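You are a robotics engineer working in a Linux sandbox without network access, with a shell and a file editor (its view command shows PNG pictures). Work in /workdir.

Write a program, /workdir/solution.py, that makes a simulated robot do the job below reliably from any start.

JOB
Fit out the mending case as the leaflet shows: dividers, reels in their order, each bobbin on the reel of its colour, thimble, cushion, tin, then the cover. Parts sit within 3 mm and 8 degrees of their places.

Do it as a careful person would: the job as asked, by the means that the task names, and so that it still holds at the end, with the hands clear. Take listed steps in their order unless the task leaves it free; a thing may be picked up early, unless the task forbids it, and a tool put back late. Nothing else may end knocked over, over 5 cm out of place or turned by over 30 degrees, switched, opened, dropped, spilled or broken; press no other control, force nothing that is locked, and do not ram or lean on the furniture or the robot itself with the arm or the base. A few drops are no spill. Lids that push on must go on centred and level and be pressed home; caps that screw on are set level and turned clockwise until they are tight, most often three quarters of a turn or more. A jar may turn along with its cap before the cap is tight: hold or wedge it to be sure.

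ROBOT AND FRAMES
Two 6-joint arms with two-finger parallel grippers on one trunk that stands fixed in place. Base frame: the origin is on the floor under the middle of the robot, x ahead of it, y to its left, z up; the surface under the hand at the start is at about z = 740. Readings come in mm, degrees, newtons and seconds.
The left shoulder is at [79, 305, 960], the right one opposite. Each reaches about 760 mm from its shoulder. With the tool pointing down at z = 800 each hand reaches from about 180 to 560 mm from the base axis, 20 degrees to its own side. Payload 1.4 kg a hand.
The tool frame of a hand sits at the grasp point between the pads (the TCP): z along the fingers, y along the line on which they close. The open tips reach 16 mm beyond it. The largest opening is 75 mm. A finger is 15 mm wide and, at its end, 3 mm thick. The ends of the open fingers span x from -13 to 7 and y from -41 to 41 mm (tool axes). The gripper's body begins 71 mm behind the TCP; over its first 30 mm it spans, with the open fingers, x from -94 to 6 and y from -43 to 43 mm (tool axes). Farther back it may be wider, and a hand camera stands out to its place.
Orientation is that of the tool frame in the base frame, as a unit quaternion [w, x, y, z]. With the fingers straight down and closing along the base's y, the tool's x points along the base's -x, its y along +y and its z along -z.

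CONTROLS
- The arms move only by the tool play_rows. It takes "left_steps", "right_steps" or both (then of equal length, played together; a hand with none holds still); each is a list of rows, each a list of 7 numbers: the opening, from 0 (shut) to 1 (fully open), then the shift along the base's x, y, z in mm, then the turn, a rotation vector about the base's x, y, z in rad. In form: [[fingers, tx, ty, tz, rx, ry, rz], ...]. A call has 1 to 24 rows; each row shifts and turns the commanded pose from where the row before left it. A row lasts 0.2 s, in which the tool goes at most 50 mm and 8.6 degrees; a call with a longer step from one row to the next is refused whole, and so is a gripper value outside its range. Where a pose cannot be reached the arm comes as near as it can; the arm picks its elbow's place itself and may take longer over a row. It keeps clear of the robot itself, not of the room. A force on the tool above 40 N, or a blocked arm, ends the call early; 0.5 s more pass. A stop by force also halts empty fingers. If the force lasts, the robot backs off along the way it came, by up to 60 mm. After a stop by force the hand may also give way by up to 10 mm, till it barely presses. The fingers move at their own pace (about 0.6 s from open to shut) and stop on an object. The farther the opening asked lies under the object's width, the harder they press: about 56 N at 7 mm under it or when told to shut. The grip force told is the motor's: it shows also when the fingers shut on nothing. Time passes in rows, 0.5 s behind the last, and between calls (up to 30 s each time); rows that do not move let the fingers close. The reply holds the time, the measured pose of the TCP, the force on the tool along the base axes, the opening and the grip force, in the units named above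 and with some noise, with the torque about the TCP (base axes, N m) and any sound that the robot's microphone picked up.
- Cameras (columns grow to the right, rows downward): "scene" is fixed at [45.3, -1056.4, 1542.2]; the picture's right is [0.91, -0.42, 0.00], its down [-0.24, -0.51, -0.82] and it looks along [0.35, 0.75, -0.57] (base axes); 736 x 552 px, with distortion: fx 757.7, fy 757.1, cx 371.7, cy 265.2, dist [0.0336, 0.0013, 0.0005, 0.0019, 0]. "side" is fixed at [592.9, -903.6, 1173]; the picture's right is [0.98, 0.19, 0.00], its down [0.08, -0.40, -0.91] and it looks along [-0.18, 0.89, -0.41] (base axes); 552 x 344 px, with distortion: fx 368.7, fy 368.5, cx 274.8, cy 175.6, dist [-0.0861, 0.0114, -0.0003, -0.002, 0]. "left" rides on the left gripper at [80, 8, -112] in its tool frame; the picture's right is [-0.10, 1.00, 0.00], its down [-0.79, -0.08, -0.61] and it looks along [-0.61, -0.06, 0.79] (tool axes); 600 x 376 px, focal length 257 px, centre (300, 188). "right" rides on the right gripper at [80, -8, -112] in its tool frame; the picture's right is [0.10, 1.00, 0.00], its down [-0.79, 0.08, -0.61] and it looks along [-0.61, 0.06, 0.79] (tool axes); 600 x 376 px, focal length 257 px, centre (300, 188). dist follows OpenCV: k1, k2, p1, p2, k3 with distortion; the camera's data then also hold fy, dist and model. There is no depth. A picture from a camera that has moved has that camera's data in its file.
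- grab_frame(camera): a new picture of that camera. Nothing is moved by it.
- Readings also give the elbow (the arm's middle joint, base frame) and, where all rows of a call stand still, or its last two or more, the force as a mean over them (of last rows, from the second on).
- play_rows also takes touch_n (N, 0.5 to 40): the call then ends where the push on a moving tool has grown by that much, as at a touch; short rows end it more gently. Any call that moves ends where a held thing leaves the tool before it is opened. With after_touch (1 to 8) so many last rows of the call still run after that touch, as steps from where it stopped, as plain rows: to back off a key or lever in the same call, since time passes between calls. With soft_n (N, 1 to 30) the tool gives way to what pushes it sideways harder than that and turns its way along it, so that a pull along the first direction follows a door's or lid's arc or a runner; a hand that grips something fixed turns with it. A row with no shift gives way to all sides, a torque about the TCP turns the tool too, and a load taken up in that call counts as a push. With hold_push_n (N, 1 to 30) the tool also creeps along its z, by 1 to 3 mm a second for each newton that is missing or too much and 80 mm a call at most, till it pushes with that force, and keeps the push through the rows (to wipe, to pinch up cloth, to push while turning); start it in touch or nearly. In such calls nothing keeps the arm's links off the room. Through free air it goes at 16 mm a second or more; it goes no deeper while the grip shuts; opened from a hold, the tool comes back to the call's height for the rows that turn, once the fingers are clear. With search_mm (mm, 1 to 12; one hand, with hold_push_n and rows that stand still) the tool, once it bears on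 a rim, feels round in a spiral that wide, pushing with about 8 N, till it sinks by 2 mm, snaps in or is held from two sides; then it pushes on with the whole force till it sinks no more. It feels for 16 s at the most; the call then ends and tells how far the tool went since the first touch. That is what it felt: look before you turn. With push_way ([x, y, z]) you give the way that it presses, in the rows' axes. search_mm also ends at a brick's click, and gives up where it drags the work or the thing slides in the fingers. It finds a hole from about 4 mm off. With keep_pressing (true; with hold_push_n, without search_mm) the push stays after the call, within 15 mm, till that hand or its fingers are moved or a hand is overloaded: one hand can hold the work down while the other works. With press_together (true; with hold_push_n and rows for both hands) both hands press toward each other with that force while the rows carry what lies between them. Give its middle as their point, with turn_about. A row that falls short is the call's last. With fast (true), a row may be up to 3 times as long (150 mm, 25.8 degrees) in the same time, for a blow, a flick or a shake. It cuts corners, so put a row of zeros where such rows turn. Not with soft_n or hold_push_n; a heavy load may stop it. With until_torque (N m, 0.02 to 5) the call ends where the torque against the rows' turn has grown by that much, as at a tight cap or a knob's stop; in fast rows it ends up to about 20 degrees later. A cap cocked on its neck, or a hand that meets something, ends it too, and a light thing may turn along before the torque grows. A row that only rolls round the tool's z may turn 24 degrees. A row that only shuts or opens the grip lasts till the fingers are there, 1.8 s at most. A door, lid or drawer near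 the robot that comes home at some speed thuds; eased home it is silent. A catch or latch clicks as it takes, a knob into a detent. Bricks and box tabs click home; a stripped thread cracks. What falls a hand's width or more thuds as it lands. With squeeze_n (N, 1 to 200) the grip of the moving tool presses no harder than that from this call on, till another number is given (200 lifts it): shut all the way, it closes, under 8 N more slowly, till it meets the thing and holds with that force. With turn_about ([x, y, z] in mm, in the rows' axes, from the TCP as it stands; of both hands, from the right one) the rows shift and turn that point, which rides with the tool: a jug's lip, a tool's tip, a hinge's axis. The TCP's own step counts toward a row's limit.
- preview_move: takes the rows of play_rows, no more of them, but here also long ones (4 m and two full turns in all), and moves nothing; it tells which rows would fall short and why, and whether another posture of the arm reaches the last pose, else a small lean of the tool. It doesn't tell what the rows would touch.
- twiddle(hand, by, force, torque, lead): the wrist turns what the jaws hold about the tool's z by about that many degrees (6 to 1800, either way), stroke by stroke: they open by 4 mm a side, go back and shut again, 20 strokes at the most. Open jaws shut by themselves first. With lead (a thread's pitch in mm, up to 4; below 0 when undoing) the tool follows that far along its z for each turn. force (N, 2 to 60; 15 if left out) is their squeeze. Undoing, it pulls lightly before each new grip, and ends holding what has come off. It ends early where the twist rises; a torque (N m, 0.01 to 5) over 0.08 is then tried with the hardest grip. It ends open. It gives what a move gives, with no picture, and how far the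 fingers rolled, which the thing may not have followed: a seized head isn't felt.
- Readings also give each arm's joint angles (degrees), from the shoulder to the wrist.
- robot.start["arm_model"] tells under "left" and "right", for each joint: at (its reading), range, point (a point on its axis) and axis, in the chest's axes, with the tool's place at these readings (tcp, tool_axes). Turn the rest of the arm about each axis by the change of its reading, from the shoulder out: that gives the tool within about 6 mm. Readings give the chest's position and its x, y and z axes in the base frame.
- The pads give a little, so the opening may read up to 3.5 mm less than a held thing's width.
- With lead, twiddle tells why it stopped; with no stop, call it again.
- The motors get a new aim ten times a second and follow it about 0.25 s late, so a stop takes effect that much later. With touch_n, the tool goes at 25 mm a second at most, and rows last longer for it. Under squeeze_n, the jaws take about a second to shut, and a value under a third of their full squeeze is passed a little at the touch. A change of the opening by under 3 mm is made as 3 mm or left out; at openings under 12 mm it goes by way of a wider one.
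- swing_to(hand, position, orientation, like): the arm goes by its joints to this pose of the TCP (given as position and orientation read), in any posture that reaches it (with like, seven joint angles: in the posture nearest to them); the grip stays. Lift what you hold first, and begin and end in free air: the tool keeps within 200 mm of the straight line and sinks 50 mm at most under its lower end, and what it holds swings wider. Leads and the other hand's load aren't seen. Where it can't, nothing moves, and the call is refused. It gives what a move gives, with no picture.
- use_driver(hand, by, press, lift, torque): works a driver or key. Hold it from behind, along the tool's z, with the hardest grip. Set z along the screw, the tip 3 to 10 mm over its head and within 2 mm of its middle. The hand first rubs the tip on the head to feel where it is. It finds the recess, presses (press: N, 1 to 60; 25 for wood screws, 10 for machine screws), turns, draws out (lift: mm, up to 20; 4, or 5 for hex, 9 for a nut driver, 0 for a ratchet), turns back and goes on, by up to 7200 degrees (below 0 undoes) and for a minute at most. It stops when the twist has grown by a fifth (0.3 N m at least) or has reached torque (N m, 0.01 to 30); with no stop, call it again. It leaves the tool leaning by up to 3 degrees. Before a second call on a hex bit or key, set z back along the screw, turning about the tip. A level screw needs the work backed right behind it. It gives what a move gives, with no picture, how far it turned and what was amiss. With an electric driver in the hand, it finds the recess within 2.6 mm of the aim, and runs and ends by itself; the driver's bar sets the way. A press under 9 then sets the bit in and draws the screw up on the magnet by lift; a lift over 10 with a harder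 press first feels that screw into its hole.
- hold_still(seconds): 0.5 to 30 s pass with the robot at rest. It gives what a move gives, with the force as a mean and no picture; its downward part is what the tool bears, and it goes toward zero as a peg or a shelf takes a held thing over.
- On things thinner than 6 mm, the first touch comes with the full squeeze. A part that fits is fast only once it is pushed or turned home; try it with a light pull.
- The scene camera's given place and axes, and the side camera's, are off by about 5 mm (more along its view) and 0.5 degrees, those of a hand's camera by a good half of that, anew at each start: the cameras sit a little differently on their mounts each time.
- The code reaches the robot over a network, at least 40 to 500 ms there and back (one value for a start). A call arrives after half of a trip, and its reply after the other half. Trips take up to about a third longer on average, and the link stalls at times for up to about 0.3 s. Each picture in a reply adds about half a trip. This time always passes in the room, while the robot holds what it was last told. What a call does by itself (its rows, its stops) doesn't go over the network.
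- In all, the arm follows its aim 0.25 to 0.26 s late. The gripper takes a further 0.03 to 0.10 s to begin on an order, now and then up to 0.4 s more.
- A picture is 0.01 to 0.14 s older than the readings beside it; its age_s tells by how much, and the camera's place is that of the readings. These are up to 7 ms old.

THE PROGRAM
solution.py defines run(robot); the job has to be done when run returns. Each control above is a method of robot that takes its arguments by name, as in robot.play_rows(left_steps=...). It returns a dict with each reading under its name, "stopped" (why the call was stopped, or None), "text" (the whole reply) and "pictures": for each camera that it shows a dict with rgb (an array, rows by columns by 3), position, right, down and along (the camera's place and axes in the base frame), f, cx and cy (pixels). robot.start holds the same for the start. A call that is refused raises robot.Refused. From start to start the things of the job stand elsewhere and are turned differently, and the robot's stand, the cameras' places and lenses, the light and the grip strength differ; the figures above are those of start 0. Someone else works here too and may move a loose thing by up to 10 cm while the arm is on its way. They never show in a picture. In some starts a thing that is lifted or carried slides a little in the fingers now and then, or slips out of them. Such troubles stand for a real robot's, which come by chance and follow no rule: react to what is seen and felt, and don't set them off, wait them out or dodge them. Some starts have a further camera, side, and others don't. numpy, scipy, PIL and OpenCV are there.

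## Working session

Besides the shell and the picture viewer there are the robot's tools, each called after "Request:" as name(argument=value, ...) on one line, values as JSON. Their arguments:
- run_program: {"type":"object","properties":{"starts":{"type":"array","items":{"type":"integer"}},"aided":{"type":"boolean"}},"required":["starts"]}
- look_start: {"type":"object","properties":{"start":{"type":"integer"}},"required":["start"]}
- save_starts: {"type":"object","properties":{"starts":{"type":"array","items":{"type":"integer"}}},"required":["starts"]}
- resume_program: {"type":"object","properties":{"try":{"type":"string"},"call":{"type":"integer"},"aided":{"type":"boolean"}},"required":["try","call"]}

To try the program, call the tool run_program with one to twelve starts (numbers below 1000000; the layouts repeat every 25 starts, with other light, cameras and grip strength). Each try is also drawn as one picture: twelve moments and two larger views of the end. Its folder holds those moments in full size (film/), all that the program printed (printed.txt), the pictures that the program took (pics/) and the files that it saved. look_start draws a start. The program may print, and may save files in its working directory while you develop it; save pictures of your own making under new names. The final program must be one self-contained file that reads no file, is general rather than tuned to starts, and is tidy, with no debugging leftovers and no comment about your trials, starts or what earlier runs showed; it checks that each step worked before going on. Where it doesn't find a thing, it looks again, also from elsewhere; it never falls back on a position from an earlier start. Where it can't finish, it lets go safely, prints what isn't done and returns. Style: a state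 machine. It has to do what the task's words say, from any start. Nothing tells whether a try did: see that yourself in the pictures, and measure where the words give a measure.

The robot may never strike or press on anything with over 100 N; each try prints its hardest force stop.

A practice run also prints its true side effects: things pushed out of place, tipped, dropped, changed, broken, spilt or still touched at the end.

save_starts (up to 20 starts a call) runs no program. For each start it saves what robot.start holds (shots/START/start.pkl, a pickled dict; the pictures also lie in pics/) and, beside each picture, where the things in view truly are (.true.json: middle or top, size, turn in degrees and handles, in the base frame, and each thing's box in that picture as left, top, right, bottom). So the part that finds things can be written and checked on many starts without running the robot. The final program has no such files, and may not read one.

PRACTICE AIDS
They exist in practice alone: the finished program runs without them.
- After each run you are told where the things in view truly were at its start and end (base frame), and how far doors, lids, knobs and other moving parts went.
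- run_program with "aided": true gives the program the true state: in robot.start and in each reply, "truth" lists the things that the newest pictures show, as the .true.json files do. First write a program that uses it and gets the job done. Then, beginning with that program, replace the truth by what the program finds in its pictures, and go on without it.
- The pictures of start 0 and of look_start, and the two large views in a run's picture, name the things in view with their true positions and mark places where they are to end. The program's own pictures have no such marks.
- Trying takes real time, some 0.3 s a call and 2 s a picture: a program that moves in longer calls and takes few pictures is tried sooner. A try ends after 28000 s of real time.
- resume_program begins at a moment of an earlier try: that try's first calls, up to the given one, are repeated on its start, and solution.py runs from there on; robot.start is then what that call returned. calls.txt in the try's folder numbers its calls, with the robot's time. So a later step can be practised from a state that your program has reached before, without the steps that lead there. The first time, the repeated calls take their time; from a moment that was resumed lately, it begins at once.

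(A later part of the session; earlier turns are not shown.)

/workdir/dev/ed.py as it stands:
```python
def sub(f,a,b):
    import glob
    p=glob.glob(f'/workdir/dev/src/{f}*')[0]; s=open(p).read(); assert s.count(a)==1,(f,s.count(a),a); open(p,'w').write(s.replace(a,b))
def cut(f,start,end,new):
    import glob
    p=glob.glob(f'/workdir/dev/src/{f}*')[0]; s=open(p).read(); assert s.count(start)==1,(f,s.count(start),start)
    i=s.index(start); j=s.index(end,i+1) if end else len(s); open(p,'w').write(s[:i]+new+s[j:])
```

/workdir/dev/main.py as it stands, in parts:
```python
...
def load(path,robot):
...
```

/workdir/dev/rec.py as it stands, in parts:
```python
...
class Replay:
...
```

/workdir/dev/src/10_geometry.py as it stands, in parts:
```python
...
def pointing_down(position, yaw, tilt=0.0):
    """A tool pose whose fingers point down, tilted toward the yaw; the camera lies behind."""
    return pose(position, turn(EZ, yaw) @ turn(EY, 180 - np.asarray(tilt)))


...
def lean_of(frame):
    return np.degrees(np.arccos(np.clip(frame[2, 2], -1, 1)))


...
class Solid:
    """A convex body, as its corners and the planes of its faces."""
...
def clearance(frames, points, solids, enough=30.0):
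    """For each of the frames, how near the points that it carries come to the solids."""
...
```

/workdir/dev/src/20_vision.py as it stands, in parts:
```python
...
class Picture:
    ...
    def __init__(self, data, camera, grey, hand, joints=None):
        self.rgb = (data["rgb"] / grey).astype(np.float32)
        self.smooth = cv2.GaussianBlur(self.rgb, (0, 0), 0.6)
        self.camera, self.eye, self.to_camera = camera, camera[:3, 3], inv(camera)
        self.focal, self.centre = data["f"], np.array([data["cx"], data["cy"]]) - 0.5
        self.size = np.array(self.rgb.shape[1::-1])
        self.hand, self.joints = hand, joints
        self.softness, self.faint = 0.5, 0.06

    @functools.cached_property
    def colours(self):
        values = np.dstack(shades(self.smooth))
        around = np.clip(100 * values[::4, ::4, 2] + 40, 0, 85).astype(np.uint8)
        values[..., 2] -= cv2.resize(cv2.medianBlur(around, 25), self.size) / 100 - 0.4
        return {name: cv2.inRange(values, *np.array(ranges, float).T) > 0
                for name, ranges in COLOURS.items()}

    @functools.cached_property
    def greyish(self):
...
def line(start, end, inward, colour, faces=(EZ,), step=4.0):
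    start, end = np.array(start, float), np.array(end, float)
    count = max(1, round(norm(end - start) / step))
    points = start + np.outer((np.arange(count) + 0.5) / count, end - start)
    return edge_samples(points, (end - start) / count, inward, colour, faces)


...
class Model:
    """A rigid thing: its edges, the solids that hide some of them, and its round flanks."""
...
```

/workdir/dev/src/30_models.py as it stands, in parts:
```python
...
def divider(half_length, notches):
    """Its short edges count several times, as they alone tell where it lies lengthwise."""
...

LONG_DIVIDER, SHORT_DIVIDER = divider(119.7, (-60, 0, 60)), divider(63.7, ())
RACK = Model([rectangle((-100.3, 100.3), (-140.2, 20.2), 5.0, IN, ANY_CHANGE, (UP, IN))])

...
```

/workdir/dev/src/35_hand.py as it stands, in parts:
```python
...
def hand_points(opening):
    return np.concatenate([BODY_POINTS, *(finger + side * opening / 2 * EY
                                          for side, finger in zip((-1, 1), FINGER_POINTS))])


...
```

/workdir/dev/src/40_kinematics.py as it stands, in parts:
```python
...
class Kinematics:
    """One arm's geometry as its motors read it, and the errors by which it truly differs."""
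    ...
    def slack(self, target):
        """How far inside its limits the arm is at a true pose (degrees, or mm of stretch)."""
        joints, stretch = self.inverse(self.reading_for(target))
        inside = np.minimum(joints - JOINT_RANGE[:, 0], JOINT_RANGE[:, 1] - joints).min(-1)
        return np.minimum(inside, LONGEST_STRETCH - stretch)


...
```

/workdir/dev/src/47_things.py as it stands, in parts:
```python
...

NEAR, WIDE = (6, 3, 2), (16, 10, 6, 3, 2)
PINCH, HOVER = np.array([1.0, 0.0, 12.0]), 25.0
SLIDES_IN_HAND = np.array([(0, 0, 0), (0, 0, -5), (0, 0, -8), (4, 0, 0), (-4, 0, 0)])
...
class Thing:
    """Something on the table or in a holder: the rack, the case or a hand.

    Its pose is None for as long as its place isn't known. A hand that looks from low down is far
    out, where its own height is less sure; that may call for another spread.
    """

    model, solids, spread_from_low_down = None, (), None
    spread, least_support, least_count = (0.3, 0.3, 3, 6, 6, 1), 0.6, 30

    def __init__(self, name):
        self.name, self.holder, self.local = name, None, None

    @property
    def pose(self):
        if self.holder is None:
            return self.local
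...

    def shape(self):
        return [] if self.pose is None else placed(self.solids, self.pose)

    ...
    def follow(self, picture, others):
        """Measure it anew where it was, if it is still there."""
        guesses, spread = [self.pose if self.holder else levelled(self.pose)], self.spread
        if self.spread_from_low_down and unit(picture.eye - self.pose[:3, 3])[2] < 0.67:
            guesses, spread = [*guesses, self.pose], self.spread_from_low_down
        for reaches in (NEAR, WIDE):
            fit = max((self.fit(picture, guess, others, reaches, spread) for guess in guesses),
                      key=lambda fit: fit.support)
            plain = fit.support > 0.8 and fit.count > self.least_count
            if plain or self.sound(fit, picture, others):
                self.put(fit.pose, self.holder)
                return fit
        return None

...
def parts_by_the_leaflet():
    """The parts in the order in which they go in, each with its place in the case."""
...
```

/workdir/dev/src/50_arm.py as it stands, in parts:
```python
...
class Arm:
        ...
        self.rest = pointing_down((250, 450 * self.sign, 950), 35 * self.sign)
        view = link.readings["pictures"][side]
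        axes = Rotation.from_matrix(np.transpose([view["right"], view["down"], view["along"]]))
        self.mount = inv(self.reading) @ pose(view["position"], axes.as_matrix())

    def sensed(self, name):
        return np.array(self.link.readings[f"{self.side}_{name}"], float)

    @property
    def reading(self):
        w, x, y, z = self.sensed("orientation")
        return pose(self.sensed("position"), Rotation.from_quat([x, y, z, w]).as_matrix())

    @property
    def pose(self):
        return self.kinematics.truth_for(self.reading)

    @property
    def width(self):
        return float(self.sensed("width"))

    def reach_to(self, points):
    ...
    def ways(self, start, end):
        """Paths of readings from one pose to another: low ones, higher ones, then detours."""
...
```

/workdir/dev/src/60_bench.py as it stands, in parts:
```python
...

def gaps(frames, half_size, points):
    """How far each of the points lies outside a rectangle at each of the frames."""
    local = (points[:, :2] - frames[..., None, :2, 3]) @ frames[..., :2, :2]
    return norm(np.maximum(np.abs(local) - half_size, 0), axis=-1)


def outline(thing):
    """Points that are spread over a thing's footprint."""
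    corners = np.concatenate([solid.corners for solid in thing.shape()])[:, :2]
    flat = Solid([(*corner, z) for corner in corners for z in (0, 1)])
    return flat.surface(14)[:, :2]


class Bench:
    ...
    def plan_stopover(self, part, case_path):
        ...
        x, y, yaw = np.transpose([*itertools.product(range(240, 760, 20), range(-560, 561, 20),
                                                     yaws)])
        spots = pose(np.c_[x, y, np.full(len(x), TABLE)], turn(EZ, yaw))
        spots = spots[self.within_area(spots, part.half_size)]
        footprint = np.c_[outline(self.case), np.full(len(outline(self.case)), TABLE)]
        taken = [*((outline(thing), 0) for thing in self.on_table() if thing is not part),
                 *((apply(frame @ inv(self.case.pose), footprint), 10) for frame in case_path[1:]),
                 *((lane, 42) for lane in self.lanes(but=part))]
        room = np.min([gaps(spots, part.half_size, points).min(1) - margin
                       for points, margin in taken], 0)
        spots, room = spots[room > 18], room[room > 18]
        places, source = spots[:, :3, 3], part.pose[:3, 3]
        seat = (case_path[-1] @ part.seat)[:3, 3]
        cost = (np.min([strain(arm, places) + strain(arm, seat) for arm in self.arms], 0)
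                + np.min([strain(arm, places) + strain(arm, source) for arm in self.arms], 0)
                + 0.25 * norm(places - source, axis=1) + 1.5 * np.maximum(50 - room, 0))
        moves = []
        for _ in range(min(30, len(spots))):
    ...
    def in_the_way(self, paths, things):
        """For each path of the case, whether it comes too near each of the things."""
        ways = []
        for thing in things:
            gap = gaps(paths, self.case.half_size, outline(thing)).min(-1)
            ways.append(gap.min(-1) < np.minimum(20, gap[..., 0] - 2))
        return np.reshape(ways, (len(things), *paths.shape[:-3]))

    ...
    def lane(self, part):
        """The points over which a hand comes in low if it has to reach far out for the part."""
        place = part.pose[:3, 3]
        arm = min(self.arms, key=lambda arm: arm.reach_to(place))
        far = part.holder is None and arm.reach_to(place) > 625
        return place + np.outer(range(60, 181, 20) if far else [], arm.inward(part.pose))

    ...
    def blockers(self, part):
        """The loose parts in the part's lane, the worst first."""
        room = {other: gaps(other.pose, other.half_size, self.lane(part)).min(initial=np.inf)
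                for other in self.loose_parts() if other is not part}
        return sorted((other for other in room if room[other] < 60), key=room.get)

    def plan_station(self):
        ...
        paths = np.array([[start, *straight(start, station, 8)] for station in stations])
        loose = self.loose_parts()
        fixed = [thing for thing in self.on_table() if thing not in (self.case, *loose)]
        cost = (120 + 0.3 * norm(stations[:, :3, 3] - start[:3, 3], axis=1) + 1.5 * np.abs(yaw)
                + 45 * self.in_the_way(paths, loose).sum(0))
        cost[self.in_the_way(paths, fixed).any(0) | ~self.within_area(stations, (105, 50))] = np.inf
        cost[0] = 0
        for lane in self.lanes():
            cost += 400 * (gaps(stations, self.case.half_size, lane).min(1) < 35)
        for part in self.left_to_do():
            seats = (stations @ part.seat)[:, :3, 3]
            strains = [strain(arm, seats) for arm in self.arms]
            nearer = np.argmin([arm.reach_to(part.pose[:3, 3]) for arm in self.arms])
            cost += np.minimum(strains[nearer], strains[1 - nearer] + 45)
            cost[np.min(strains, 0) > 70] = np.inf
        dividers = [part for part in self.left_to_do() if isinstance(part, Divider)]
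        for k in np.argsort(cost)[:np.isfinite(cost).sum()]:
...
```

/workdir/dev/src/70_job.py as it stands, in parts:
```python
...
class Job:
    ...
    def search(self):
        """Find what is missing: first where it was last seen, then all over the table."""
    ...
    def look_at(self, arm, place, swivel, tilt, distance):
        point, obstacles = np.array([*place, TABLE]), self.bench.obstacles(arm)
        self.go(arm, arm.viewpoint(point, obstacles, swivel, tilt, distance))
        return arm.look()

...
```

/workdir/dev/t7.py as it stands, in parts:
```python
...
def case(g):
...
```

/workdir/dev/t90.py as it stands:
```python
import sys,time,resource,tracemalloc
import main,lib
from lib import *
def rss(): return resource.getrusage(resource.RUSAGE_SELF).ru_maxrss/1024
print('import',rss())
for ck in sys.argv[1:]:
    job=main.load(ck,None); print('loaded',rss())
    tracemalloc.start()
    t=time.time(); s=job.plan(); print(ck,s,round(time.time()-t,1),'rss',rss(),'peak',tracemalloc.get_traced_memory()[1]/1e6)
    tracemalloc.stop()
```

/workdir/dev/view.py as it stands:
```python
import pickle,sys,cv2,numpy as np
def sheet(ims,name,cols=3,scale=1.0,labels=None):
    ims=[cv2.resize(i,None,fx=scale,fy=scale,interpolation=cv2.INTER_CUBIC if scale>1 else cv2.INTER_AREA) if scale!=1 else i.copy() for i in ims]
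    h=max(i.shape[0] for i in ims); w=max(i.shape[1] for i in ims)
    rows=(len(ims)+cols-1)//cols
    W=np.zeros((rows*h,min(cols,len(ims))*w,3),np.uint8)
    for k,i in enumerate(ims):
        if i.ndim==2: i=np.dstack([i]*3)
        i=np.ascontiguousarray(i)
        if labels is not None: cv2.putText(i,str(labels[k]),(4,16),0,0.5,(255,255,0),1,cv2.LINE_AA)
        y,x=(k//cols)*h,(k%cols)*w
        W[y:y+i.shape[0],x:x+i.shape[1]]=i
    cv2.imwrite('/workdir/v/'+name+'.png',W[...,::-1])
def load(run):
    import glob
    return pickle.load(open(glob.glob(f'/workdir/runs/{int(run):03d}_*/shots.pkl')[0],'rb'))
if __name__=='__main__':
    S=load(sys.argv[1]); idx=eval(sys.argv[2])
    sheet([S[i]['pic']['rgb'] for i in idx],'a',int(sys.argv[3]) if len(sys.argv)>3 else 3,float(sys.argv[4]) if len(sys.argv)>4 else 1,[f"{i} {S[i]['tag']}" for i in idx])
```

View /workdir/v/a.png

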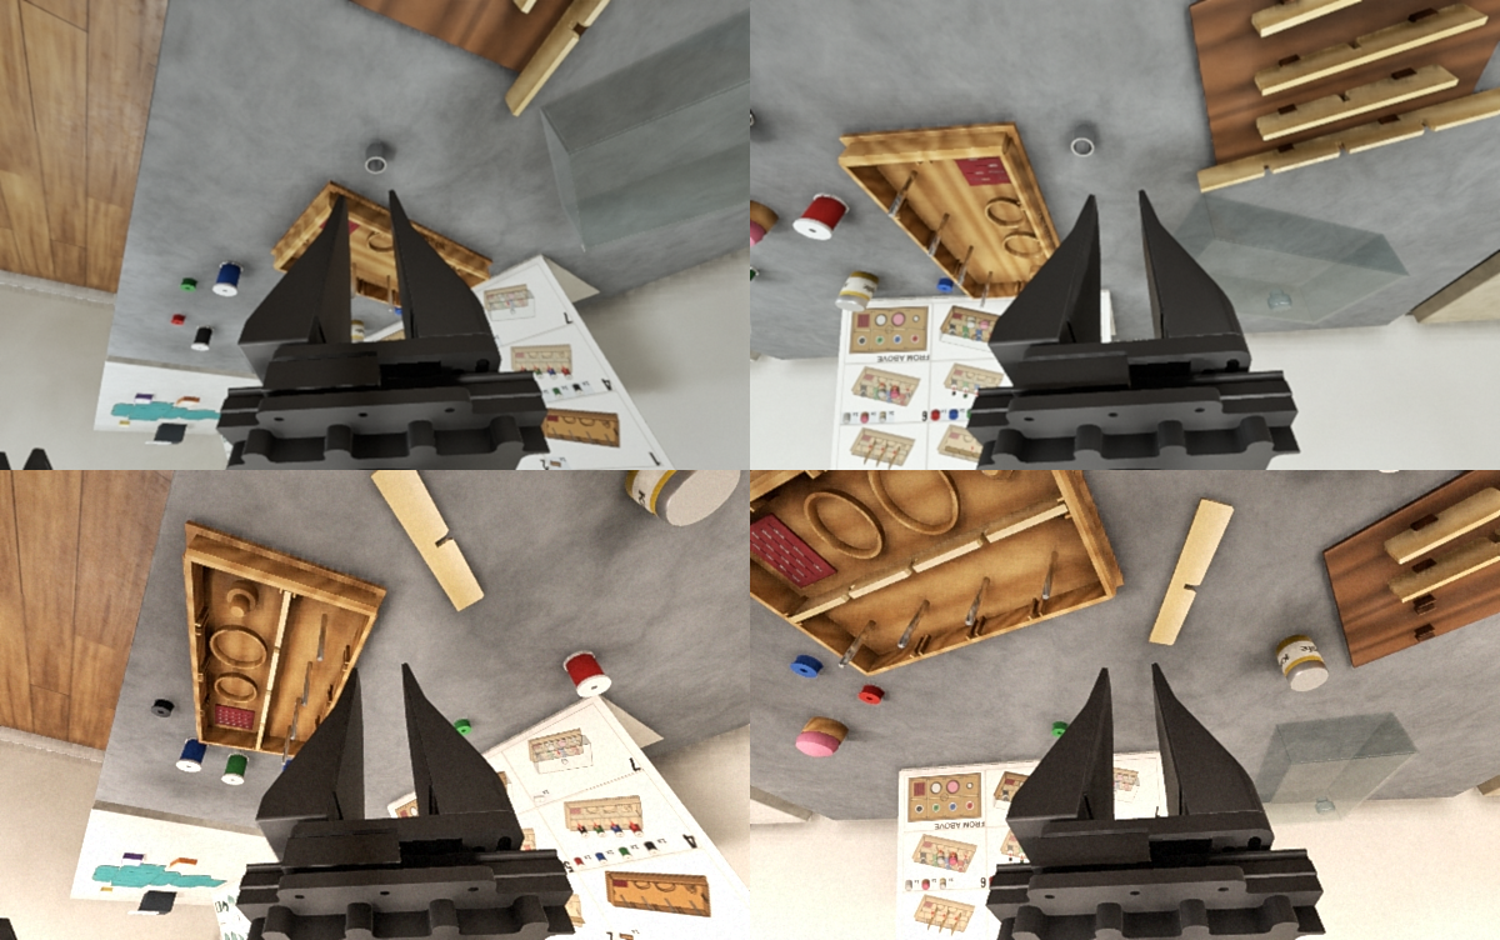

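```bash
cd /workdir/dev; cp -r src old/src_ctx10a; cat ed.py; python - <<'E'
from ed import *
cut('60','def gaps(frames','def outline','''def gap(frames, half_size, points):
    """How far the nearest of the points lies outside a rectangle at each of the frames."""
    least = np.full(frames.shape[:-2], np.inf)
    for first in range(0, len(points), 20):
        local = (points[first:first + 20, :2] - frames[..., None, :2, 3]) @ frames[..., :2, :2]
        least = np.minimum(least, norm(np.maximum(np.abs(local) - half_size, 0), axis=-1).min(-1))
    return least


''')
sub('60','''        room = np.min([gaps(spots, part.half_size, points).min(1) - margin
                       for points, margin in taken], 0)''','''        room = np.min([gap(spots, part.half_size, points) - margin for points, margin in taken], 0)''')
sub('60','''            gap = gaps(paths, self.case.half_size, outline(thing)).min(-1)
            ways.append(gap.min(-1) < np.minimum(20, gap[..., 0] - 2))''','''            gaps = gap(paths, self.case.half_size, outline(thing))
            ways.append(gaps.min(-1) < np.minimum(20, gaps[..., 0] - 2))''')
sub('60','''gaps(other.pose, other.half_size, self.lane(part)).min(initial=np.inf)''','''gap(other.pose, other.half_size, self.lane(part))''')
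sub('60','''(gaps(stations, self.case.half_size, lane).min(1) < 35)''','''(gap(stations, self.case.half_size, lane) < 35)''')
E
grep -n "gaps\?(" src/*.py; timeout 300 python t90.py ../runs/038_start51/ck/103_PLAN.pk ../runs/038_start66/ck/103_PLAN.pk
cat > t91.py <<'E'
import sys,time,resource,tracemalloc,builtins
import main,lib,t40
from lib import *
from rec import *
def rss(): return resource.getrusage(resource.RUSAGE_SELF).ru_maxrss/1024
r=Replay('038_start51',10**9,48); job=main.load('../runs/038_start51/ck/48_SEARCH.pk',r); builtins.print('loaded',rss())
tracemalloc.start(); t=time.time(); s=job.search(); builtins.print(s,time.time()-t,rss(),tracemalloc.get_traced_memory()[1]/1e6)
E
python t91.py
```

```text
def sub(f,a,b):
    import glob
    p=glob.glob(f'/workdir/dev/src/{f}*')[0]; s=open(p).read(); assert s.count(a)==1,(f,s.count(a),a); open(p,'w').write(s.replace(a,b))
def cut(f,start,end,new):
    import glob
    p=glob.glob(f'/workdir/dev/src/{f}*')[0]; s=open(p).read(); assert s.count(start)==1,(f,s.count(start),start)
    i=s.index(start); j=s.index(end,i+1) if end else len(s); open(p,'w').write(s[:i]+new+s[j:])
src/60_bench.py:26:def gap(frames, half_size, points):
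src/60_bench.py:146:        room = np.min([gap(spots, part.half_size, points) - margin for points, margin in taken], 0)
src/60_bench.py:179:            gaps = gap(paths, self.case.half_size, outline(thing))
src/60_bench.py:198:        room = {other: gap(other.pose, other.half_size, self.lane(part))
src/60_bench.py:216:            cost += 400 * (gap(stations, self.case.half_size, lane) < 35)
None import 101.44140625
None loaded 101.44140625
None ../runs/038_start51/ck/103_PLAN.pk State.PICK 5.0 rss 125.0078125 peak 20.691006
None loaded 125.0078125
None ../runs/038_start66/ck/103_PLAN.pk State.PULL_CASE 4.8 rss 125.51953125 peak 20.59735
loaded 113.046875
State.PLAN 36.411455154418945 300.015625 184.070344
```

```bash
cd /workdir/dev; cat src/40_kinematics.py | head -90; cat exps.py | head -60
```

```text
# ---------------------------------------------------------------- kinematics and calibration

UPPER_ARM, FOREARM, FOREARM_BEND, WRIST = 264.0, 252.2, 13.76, 74.0
WRIST_TO_TCP = np.array([44.0, 0.0, 166.3])
JOINT_RANGE = np.array([(-110, 110), (-25, 110), (30, 168), (-86, 86), (-84, 84), (-115, 115)])
LONGEST_STRETCH = 513.0

# What an arm's errors are expected to be and how widely they vary: the zeros of its six joints,
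# the pose of its stand, the pose of its gripper, and five ways in which it sags.
USUAL_ERRORS = np.r_[np.zeros(18), 0.35, 1.0, 0.9, 0.0, 0.0]
ERROR_SPREAD = np.r_[[2.0] * 6, 0.7, 1.0, 0.7, 5, 5, 5, [0.4] * 3, [1.5] * 3, 0.4, 0.5, 0.5, 2, 2]


class Kinematics:
    """One arm's geometry as its motors read it, and the errors by which it truly differs."""

    def __init__(self, sign):
        self.shoulder = np.array([60.0, 300.0 * sign, 960.0])
        self.errors = USUAL_ERRORS.copy()

    def forward(self, joints):
        swing, lift, elbow, pitch, lean, roll = np.moveaxis(joints, -1, 0)
        wrist = 20 * EX + sum(length * turn(EY, angle)[..., 2] for length, angle in (
            (UPPER_ARM, lift), (FOREARM, lift + elbow - FOREARM_BEND),
            (WRIST, lift + elbow + pitch)))
        rotation = turn(EY, lift + elbow + pitch) @ turn(EX, lean) @ turn(EZ, roll)
        stand = pose(self.shoulder, turn(EZ, swing))
        return stand @ pose(wrist + rotation @ WRIST_TO_TCP, rotation)

    def inverse(self, reading):
        """The joint angles for a pose as it is read, and how far the arm is stretched there."""
        rotation = reading[..., :3, :3]
        wrist = reading[..., :3, 3] - rotation @ WRIST_TO_TCP - self.shoulder
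        swing = bearing(wrist)
        hand = np.moveaxis(turn(EZ, -swing) @ rotation, (-2, -1), (0, 1))
        pitch, roll = np.arctan2(hand[0, 2], hand[2, 2]), np.arctan2(hand[1, 0], hand[1, 1])
        lean = np.arcsin(np.clip(-hand[1, 2], -1, 1))
        out = norm(wrist[..., :2], axis=-1) - 20 - WRIST * np.sin(pitch)
        up = wrist[..., 2] - WRIST * np.cos(pitch)
        stretch = np.hypot(out, up)
        cosine = (stretch ** 2 - UPPER_ARM ** 2 - FOREARM ** 2) / (2 * UPPER_ARM * FOREARM)
        bend = np.arccos(np.clip(cosine, -1, 1))
        lift = np.arctan2(out, up) - np.arctan2(FOREARM * np.sin(bend),
                                                UPPER_ARM + FOREARM * np.cos(bend))
        elbow = bend + np.radians(FOREARM_BEND)
        rest = np.degrees([lift, elbow, pitch % (2 * np.pi) - lift - elbow, lean, roll])
        return np.stack([swing, *rest], -1), stretch

    def true_pose(self, joints, errors=None):
        errors = self.errors if errors is None else errors
        _, lift, elbow, pitch, lean, _ = np.radians(np.moveaxis(joints, -1, 0))
        forearm, hand = np.sin(lift + elbow - np.radians(FOREARM_BEND)) - 1, lift + elbow + pitch
        sag, none = errors[18:], np.zeros_like(lift)
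        sag = np.stack([none, sag[0] * np.sin(lift) + sag[3] * forearm, sag[4] * forearm,
                        sag[1] * np.sin(hand), sag[2] * np.sin(lean) * np.cos(hand), none], -1)
        stand = pose(self.shoulder) @ from_twist(errors[6:12]) @ pose(-self.shoulder)
        return stand @ self.forward(joints + errors[:6] + sag) @ from_twist(errors[12:18])

    def truth_for(self, reading):
        joints, _ = self.inverse(reading)
        return self.true_pose(joints) @ inv(self.forward(joints)) @ reading

    def reading_for(self, target):
        reading = target
        for _ in range(4):
            reading = reading @ inv(self.truth_for(reading)) @ target
        return reading

    def slack(self, target):
        """How far inside its limits the arm is at a true pose (degrees, or mm of stretch)."""
        joints, stretch = self.inverse(self.reading_for(target))
        inside = np.minimum(joints - JOINT_RANGE[:, 0], JOINT_RANGE[:, 1] - joints).min(-1)
        return np.minimum(inside, LONGEST_STRETCH - stretch)


class Calibration:
    """Finds both arms' errors from what their cameras saw of things that stood still."""

    def __init__(self, arms):
        self.arms, self.landmarks, self.sightings = arms, [], []

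    def new_landmark(self, frame):
        self.landmarks.append([*frame[:2, 3], yaw_of(frame)])
        return len(self.landmarks) - 1

    def add(self, landmark, arm, picture, fit):
        tool = inv(fit.pose) @ picture.camera @ inv(arm.mount)
        carry = twists_into(tool)
        scatter = 0.5 * carry @ inv(fit.information + 1e-4 * np.eye(6)) @ carry.T
        scatter += np.diag([0.15] * 3 + [0.6] * 3) ** 2
from lib import *
def truth(job,arm):
    r=job.link.robot.grab_frame(camera=arm.side)
    return {t['name']:t for t in r.get('truth',[])} if isinstance(r.get('truth'),list) else r.get('truth')
def thimble(job,log):
    _,arm,part,_,_,seat,_=job.move
    job.go(arm,job.holding_at(shifted(seat,part.approach*EZ)))
    p=arm.look(); job.measure(job.case,p); job.measure_load(arm,p)
    job.line_up(shifted(seat,19*EZ))
    for z in (19,16,13,10,7):
        arm.glide(job.holding_at(shifted(seat,z*EZ)),4); job.sight(shifted(seat,z*EZ))
        T=truth(job,arm)
        log('TRUTH',T if z==19 else [T[k] for k in T if 'thimble' in k],'EST',apply(part.pose,11.5*EZ),job.case.pose[:3,3],yaw_of(job.case.pose),arm.kinematics.inverse(arm.reading))
def drag(job,log):
    b=job.bench; c=b.cover; c.put(standing(808,413,74.5)); arm=job.arms[1]
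    for sw in (-20,20):
        p=job.look_at(arm,c.pose[:2,3],sw,25,280); f=c.follow(p,b.screens(c)); log('cover',c.pose[:3,3].round(1),yaw_of(c.pose))
    inw=arm.inward(c.pose); spot=c.pose[:3,3]+50*inw
    tools=pinches([(spot[0],spot[1],0,bearing(-inw))],range(20,71,5),TABLE+COVER_HEIGHT)
    cost=b.effort(arm,tools,HOVER,0,b.shapes(c)); log(cost,tilt_of(tools)); tool=tools[np.argmin(cost+.3*tilt_of(tools))]
    arm.set_jaws(0); job.go(arm,arm.raised(tool,40)); arm.look()
    arm.glide(shifted(tool,8*EZ),12)
    for dz in (0,-6,-12,-18,-24):
        arm.glide(shifted(tool,dz*EZ),3); log(dz,difference(tool,arm.pose).round(1),arm.sensed('ft_force'))
    for k in (10,20,30,40):
        arm.glide(shifted(tool,-24*EZ+k*inw),4); log(k,difference(tool,arm.pose).round(1),arm.sensed('ft_force')); arm.look()
    arm.glide(shifted(tool,30*EZ+40*inw),8); arm.set_jaws(75)
    c.put(shifted(c.pose,20*inw))
    for sw in (-20,20):
        p=job.look_at(arm,c.pose[:2,3],sw,25,280); f=c.follow(p,b.screens(c)); log('cover',c.pose[:3,3].round(1),yaw_of(c.pose))
def stretch(job,log):
    b=job.bench; c=b.cover; c.put(standing(803,414,74.5)); arm=job.arms[1]
    out=-arm.inward(c.pose); g=c.grips[np.abs(tilt_of(c.grips)-76)<.5][0]
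    tool=standing(803,414,bearing(out))@g
    job.go(arm,shifted(tool,50*EZ-10*out))
    for k in range(-10,22,3):
        t=shifted(tool,35*EZ+k*out); arm.glide(t,4)
        j,s=arm.kinematics.inverse(arm.aim); log(k,'aim',j[1:4].round(1),s.round(1),'got',arm.sensed('joint angles')[[1,3,4]],difference(t,arm.pose).round(1),arm.sensed('ft_force'))

def true_joints(job,arm,log,tag):
    p=arm.look(); tool=arm.pose; case=job.case; best=None
    for d in (0,-4,-8,4):
        j=p.joints.copy(); j[2]+=d; T=arm.kinematics.true_pose(j)
        f=Fit(p,case.model,tool@inv(T)@case.pose,(5,5,5,20,20,20),(24,16,10,6,3,2),())
        if best is None or f.support>best.support: best=f
    true_tool=case.pose@inv(best.pose)@tool
    log(tag,round(best.support,2),difference(tool,true_tool).round(1),p.joints.round(),(arm.kinematics.inverse(arm.kinematics.reading_for(true_tool))[0]-p.joints).round(1),arm.sensed('ft_force'))
def elbow(job,log):
    _,arm,part,_,_,seat,_=job.move
    job.go(arm,job.holding_at(shifted(seat,part.approach*EZ)))
    for k in range(3): true_joints(job,arm,log,f'still{k}')
    arm.glide(shifted(arm.pose,10*EZ)); true_joints(job,arm,log,'up')
    arm.glide(shifted(arm.pose,-10*EZ)); true_joints(job,arm,log,'down')
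def elbow2(job,log):
    _,arm,part,_,_,seat,_=job.move
    far=arm.kinematics.truth_for(arm.aim); far=arm.raised(far,30); near=job.holding_at(shifted(seat,part.approach*EZ))
    arm.glide(far,10)
    def arc(a,b,count):
        ends=arm.kinematics.reading_for(np.array([a,b])); (first,last),_=arm.kinematics.inverse(ends)
        log('per row',((last-first)/count).round(1))
```

```bash
cd /workdir/dev; python - <<'E'
from ed import *
sub('20','''        self.rgb = (data["rgb"] / grey).astype(np.float32)
        self.smooth = cv2.GaussianBlur(self.rgb, (0, 0), 0.6)
''','''        self.raw, self.grey = data["rgb"], grey
        self.smooth = cv2.GaussianBlur(self.rgb, (0, 0), 0.6)
''')
sub('20','''        self.size = np.array(self.rgb.shape[1::-1])
''','''        self.size = np.array(self.raw.shape[1::-1])
''')
sub('20','''    @functools.cached_property
    def colours(self):''','''    @property
    def rgb(self):
        return self.raw / np.float32(self.grey)

    @functools.cached_property
    def colours(self):''')
E
python t91.py; cat >> exps.py <<'E'

def views_of(job,arm,place,tag,log,views=((0,10,260),(-35,15,280),(35,15,280),(0,30,220),(60,5,200),(-60,5,200))):
    out=[]
    for v in views:
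        try: p=job.look_at(arm,place,*v); out.append(job.link.robot.n)
        except Setback as e: log('no view',e)
    log('VIEWS',tag,out)
E
cat > t92.py <<'E'
# tilt range per part and rest
from lib import *
import builtins
P=parts_by_the_leaflet(); T=[Solid.box((-500,500),(-500,500),(-99,0))]
for p in (P[4],P[8],*P[12:15]):
    r,h=p.width/2,p.solids[0].corners[:,2].max()
    for nm,z in (('up',h/2),('side',r)):
        th=np.arange(-60,70); tools=pointing_down((0,0,z),0,th)@pose(-PINCH)
        c=clearance(tools,hand_points(p.opening),T); builtins.print(p.name,nm,th[c>2][[0,-1]],th[c>5][[0,-1]] if (c>5).any() else None)
k=Kinematics(1)
for R in (300,400,500,600):
    yaw=np.arange(-180,180,30); 
    for th in (-35,-25,-15,0,30,45,52):
        s=k.slack(pointing_down((60+R,300,755),yaw,th)); builtins.print(R,th,''.join('#' if v>8 else '+' if v>1 else '.' for v in s))
E
python t92.py
```

```text
loaded 113.14453125
State.PLAN 32.591360330581665 266.59375 147.521805
red reel up [-42  58] [-41  57]
red reel side [-40  57] [-39  56]Traceback (most recent call last):
  File "/workdir/dev/t92.py", line 9, in <module>
    c=clearance(tools,hand_points(p.opening),T); builtins.print(p.name,nm,th[c>2][[0,-1]],th[c>5][[0,-1]] if (c>5).any() else None)
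                                                                          ~~~~~~~^^^^^^^^
IndexError: index 0 is out of bounds for axis 0 with size 0
```

```bash
cd /workdir/dev; sed -i 's/th\[c>2\]\[\[0,-1\]\]/th[c>.5][[0,-1]]/' t92.py; sed -i 's/th\[c>.5\]\[\[0,-1\]\]/(th[c>.5][[0,-1]] if (c>.5).any() else None)/' t92.py; python t92.py
```

```text
red reel up [-43  59] [-41  57]
red reel side [-41  57] [-39  56]
red bobbin up [-13  14] None
red bobbin side [-39  56] [-11  12]
thimble up [-39  56] [-23  26]
thimble side [-38  56] None
cushion up [-43  59] [-40  57]
cushion side [-44  59] [-42  58]
tin up [-45  60] [-43  59]
tin side [-42  58] [-40  57]
300 -35 ..####+####.
300 -25 ..#########.
300 -15 ..#########.
300 0 ..+#######+.
300 30 ...#######..
300 45 ...+##+##+..
300 52 ....#+.+#...
400 -35 ..##+...+##.
400 -25 ..###...###.
400 -15 ..+#######+.
400 0 ...#######..
400 30 ...#######..
400 45 ...+#####+..
400 52 ...+#####+..
500 -35 ..+.......+.
500 -25 ..+#.....#+.
500 -15 ..+#.....#+.
500 0 ...##...##..
500 30 ...#######..
500 45 ...#######..
500 52 ...+#####+..
600 -35 ............
600 -25 ............
600 -15 ............
600 0 ............
600 30 .....+#+....
600 45 .....###....
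600 52 ....+###+...
```

```bash
cd /workdir/dev; python - <<'E'
from ed import *
# ---- models
sub('30','''LONG_DIVIDER, SHORT_DIVIDER = divider(119.7, (-60, 0, 60)), divider(63.7, ())
''','''def flat_divider(half_length, notches, notch_heights):
    """Its notches count several times, as they alone tell its upper edge from its lower one."""
    edges = []
    for y in (-2, 2):
        face = (np.sign(y) * EY,)
        for side, z in ((-1, 0), (1, DIVIDER_HEIGHT)):
            x = side * half_length
            edges += [line((-half_length, y, z), (half_length, y, z), -side * EZ, LIT_WOOD, face),
                      line((x, y, 0), (x, y, DIVIDER_HEIGHT), -side * EX, LIT_WOOD, face, 2)]
            edges += 3 * [line(*((notch + 2.3 * side, y, height) for height in notch_heights),
                               side * EX, LIT_WOOD, face, 2) for notch in notches]
    return Model(edges)


LONG_DIVIDER = divider(119.7, (-60, 0, 60)), flat_divider(119.7, (-60, 0, 60), (14, 22))
SHORT_DIVIDER = divider(63.7, ()), flat_divider(63.7, (0,), (2, 10))
''')
# ---- things
sub('47','''    model, solids, spread_from_low_down = None, (), None
''','''    model, solids, rest, spread_from_low_down = None, (), UPRIGHT, None
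''')
sub('47','''    Its pose is None for as long as its place isn't known. A hand that looks from low down is far
    out, where its own height is less sure; that may call for another spread.
''','''    Its pose is None for as long as its place isn't known, and rest is how it lies on its spot of
    the table. A hand that looks from low down is far out, where its own height is less sure; that
    may call for another spread.
''')
sub('47','''NEAR, WIDE = (6, 3, 2), (16, 10, 6, 3, 2)
''','''NEAR, WIDE, UPRIGHT = (6, 3, 2), (16, 10, 6, 3, 2), np.eye(4)
''')
sub('47','''    def shape(self):
''','''    @property
    def toppled(self):
        return lean_of(self.rest) > 45

    def levelled(self):
        return levelled(self.pose @ inv(self.rest)) @ self.rest

    def shape(self):
''')
sub('47','''[self.pose if self.holder else levelled(self.pose)], self.spread''','''[self.pose if self.holder else self.levelled()], self.spread''')
E
grep -n "\.model\|\.width\|levelled(" src/*.py | cut -c1-150
```

```text
src/10_geometry.py:51:def levelled(frame):
src/47_things.py:43:    def levelled(self):
src/47_things.py:44:        return levelled(self.pose @ inv(self.rest)) @ self.rest
src/47_things.py:50:        return Fit(picture, self.model, guess, spread or self.spread, reaches, others, pivot)
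src/47_things.py:58:        guesses, spread = [self.pose if self.holder else self.levelled()], self.spread
src/47_things.py:99:            model = model.joined(part.model, part.local) if part.holder is self else model
src/47_things.py:172:        return self.width + 20
src/47_things.py:177:        return min(self.width + 10, 47)
src/47_things.py:228:        self.model, self.half_size = model, (half_length, 8)
src/47_things.py:303:        self.model, radius, height = kind.model, kind.radius, kind.height
src/47_things.py:304:        self.half_size, self.width = (radius, radius), 2 * radius
src/50_arm.py:79:        hand = placed(hand_solids(self.width), tool)
src/50_arm.py:126:        points = [hand_points(max(self.opening, self.width))]
src/60_bench.py:60:            thing is self.cover, -thing.width if isinstance(thing, RoundPart) else -np.inf))
src/60_bench.py:204:        start = levelled(self.case.pose)
src/70_job.py:159:        part.put(levelled(part.pose))
src/70_job.py:227:                arm.set_jaws(max(arm.width + 10, 20))
src/70_job.py:273:                self.case.put(levelled(best.pose))
src/70_job.py:324:        return thing.width - min(4.5, 0.6 * thing.width) < arm.width < thing.width + 2.5
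```

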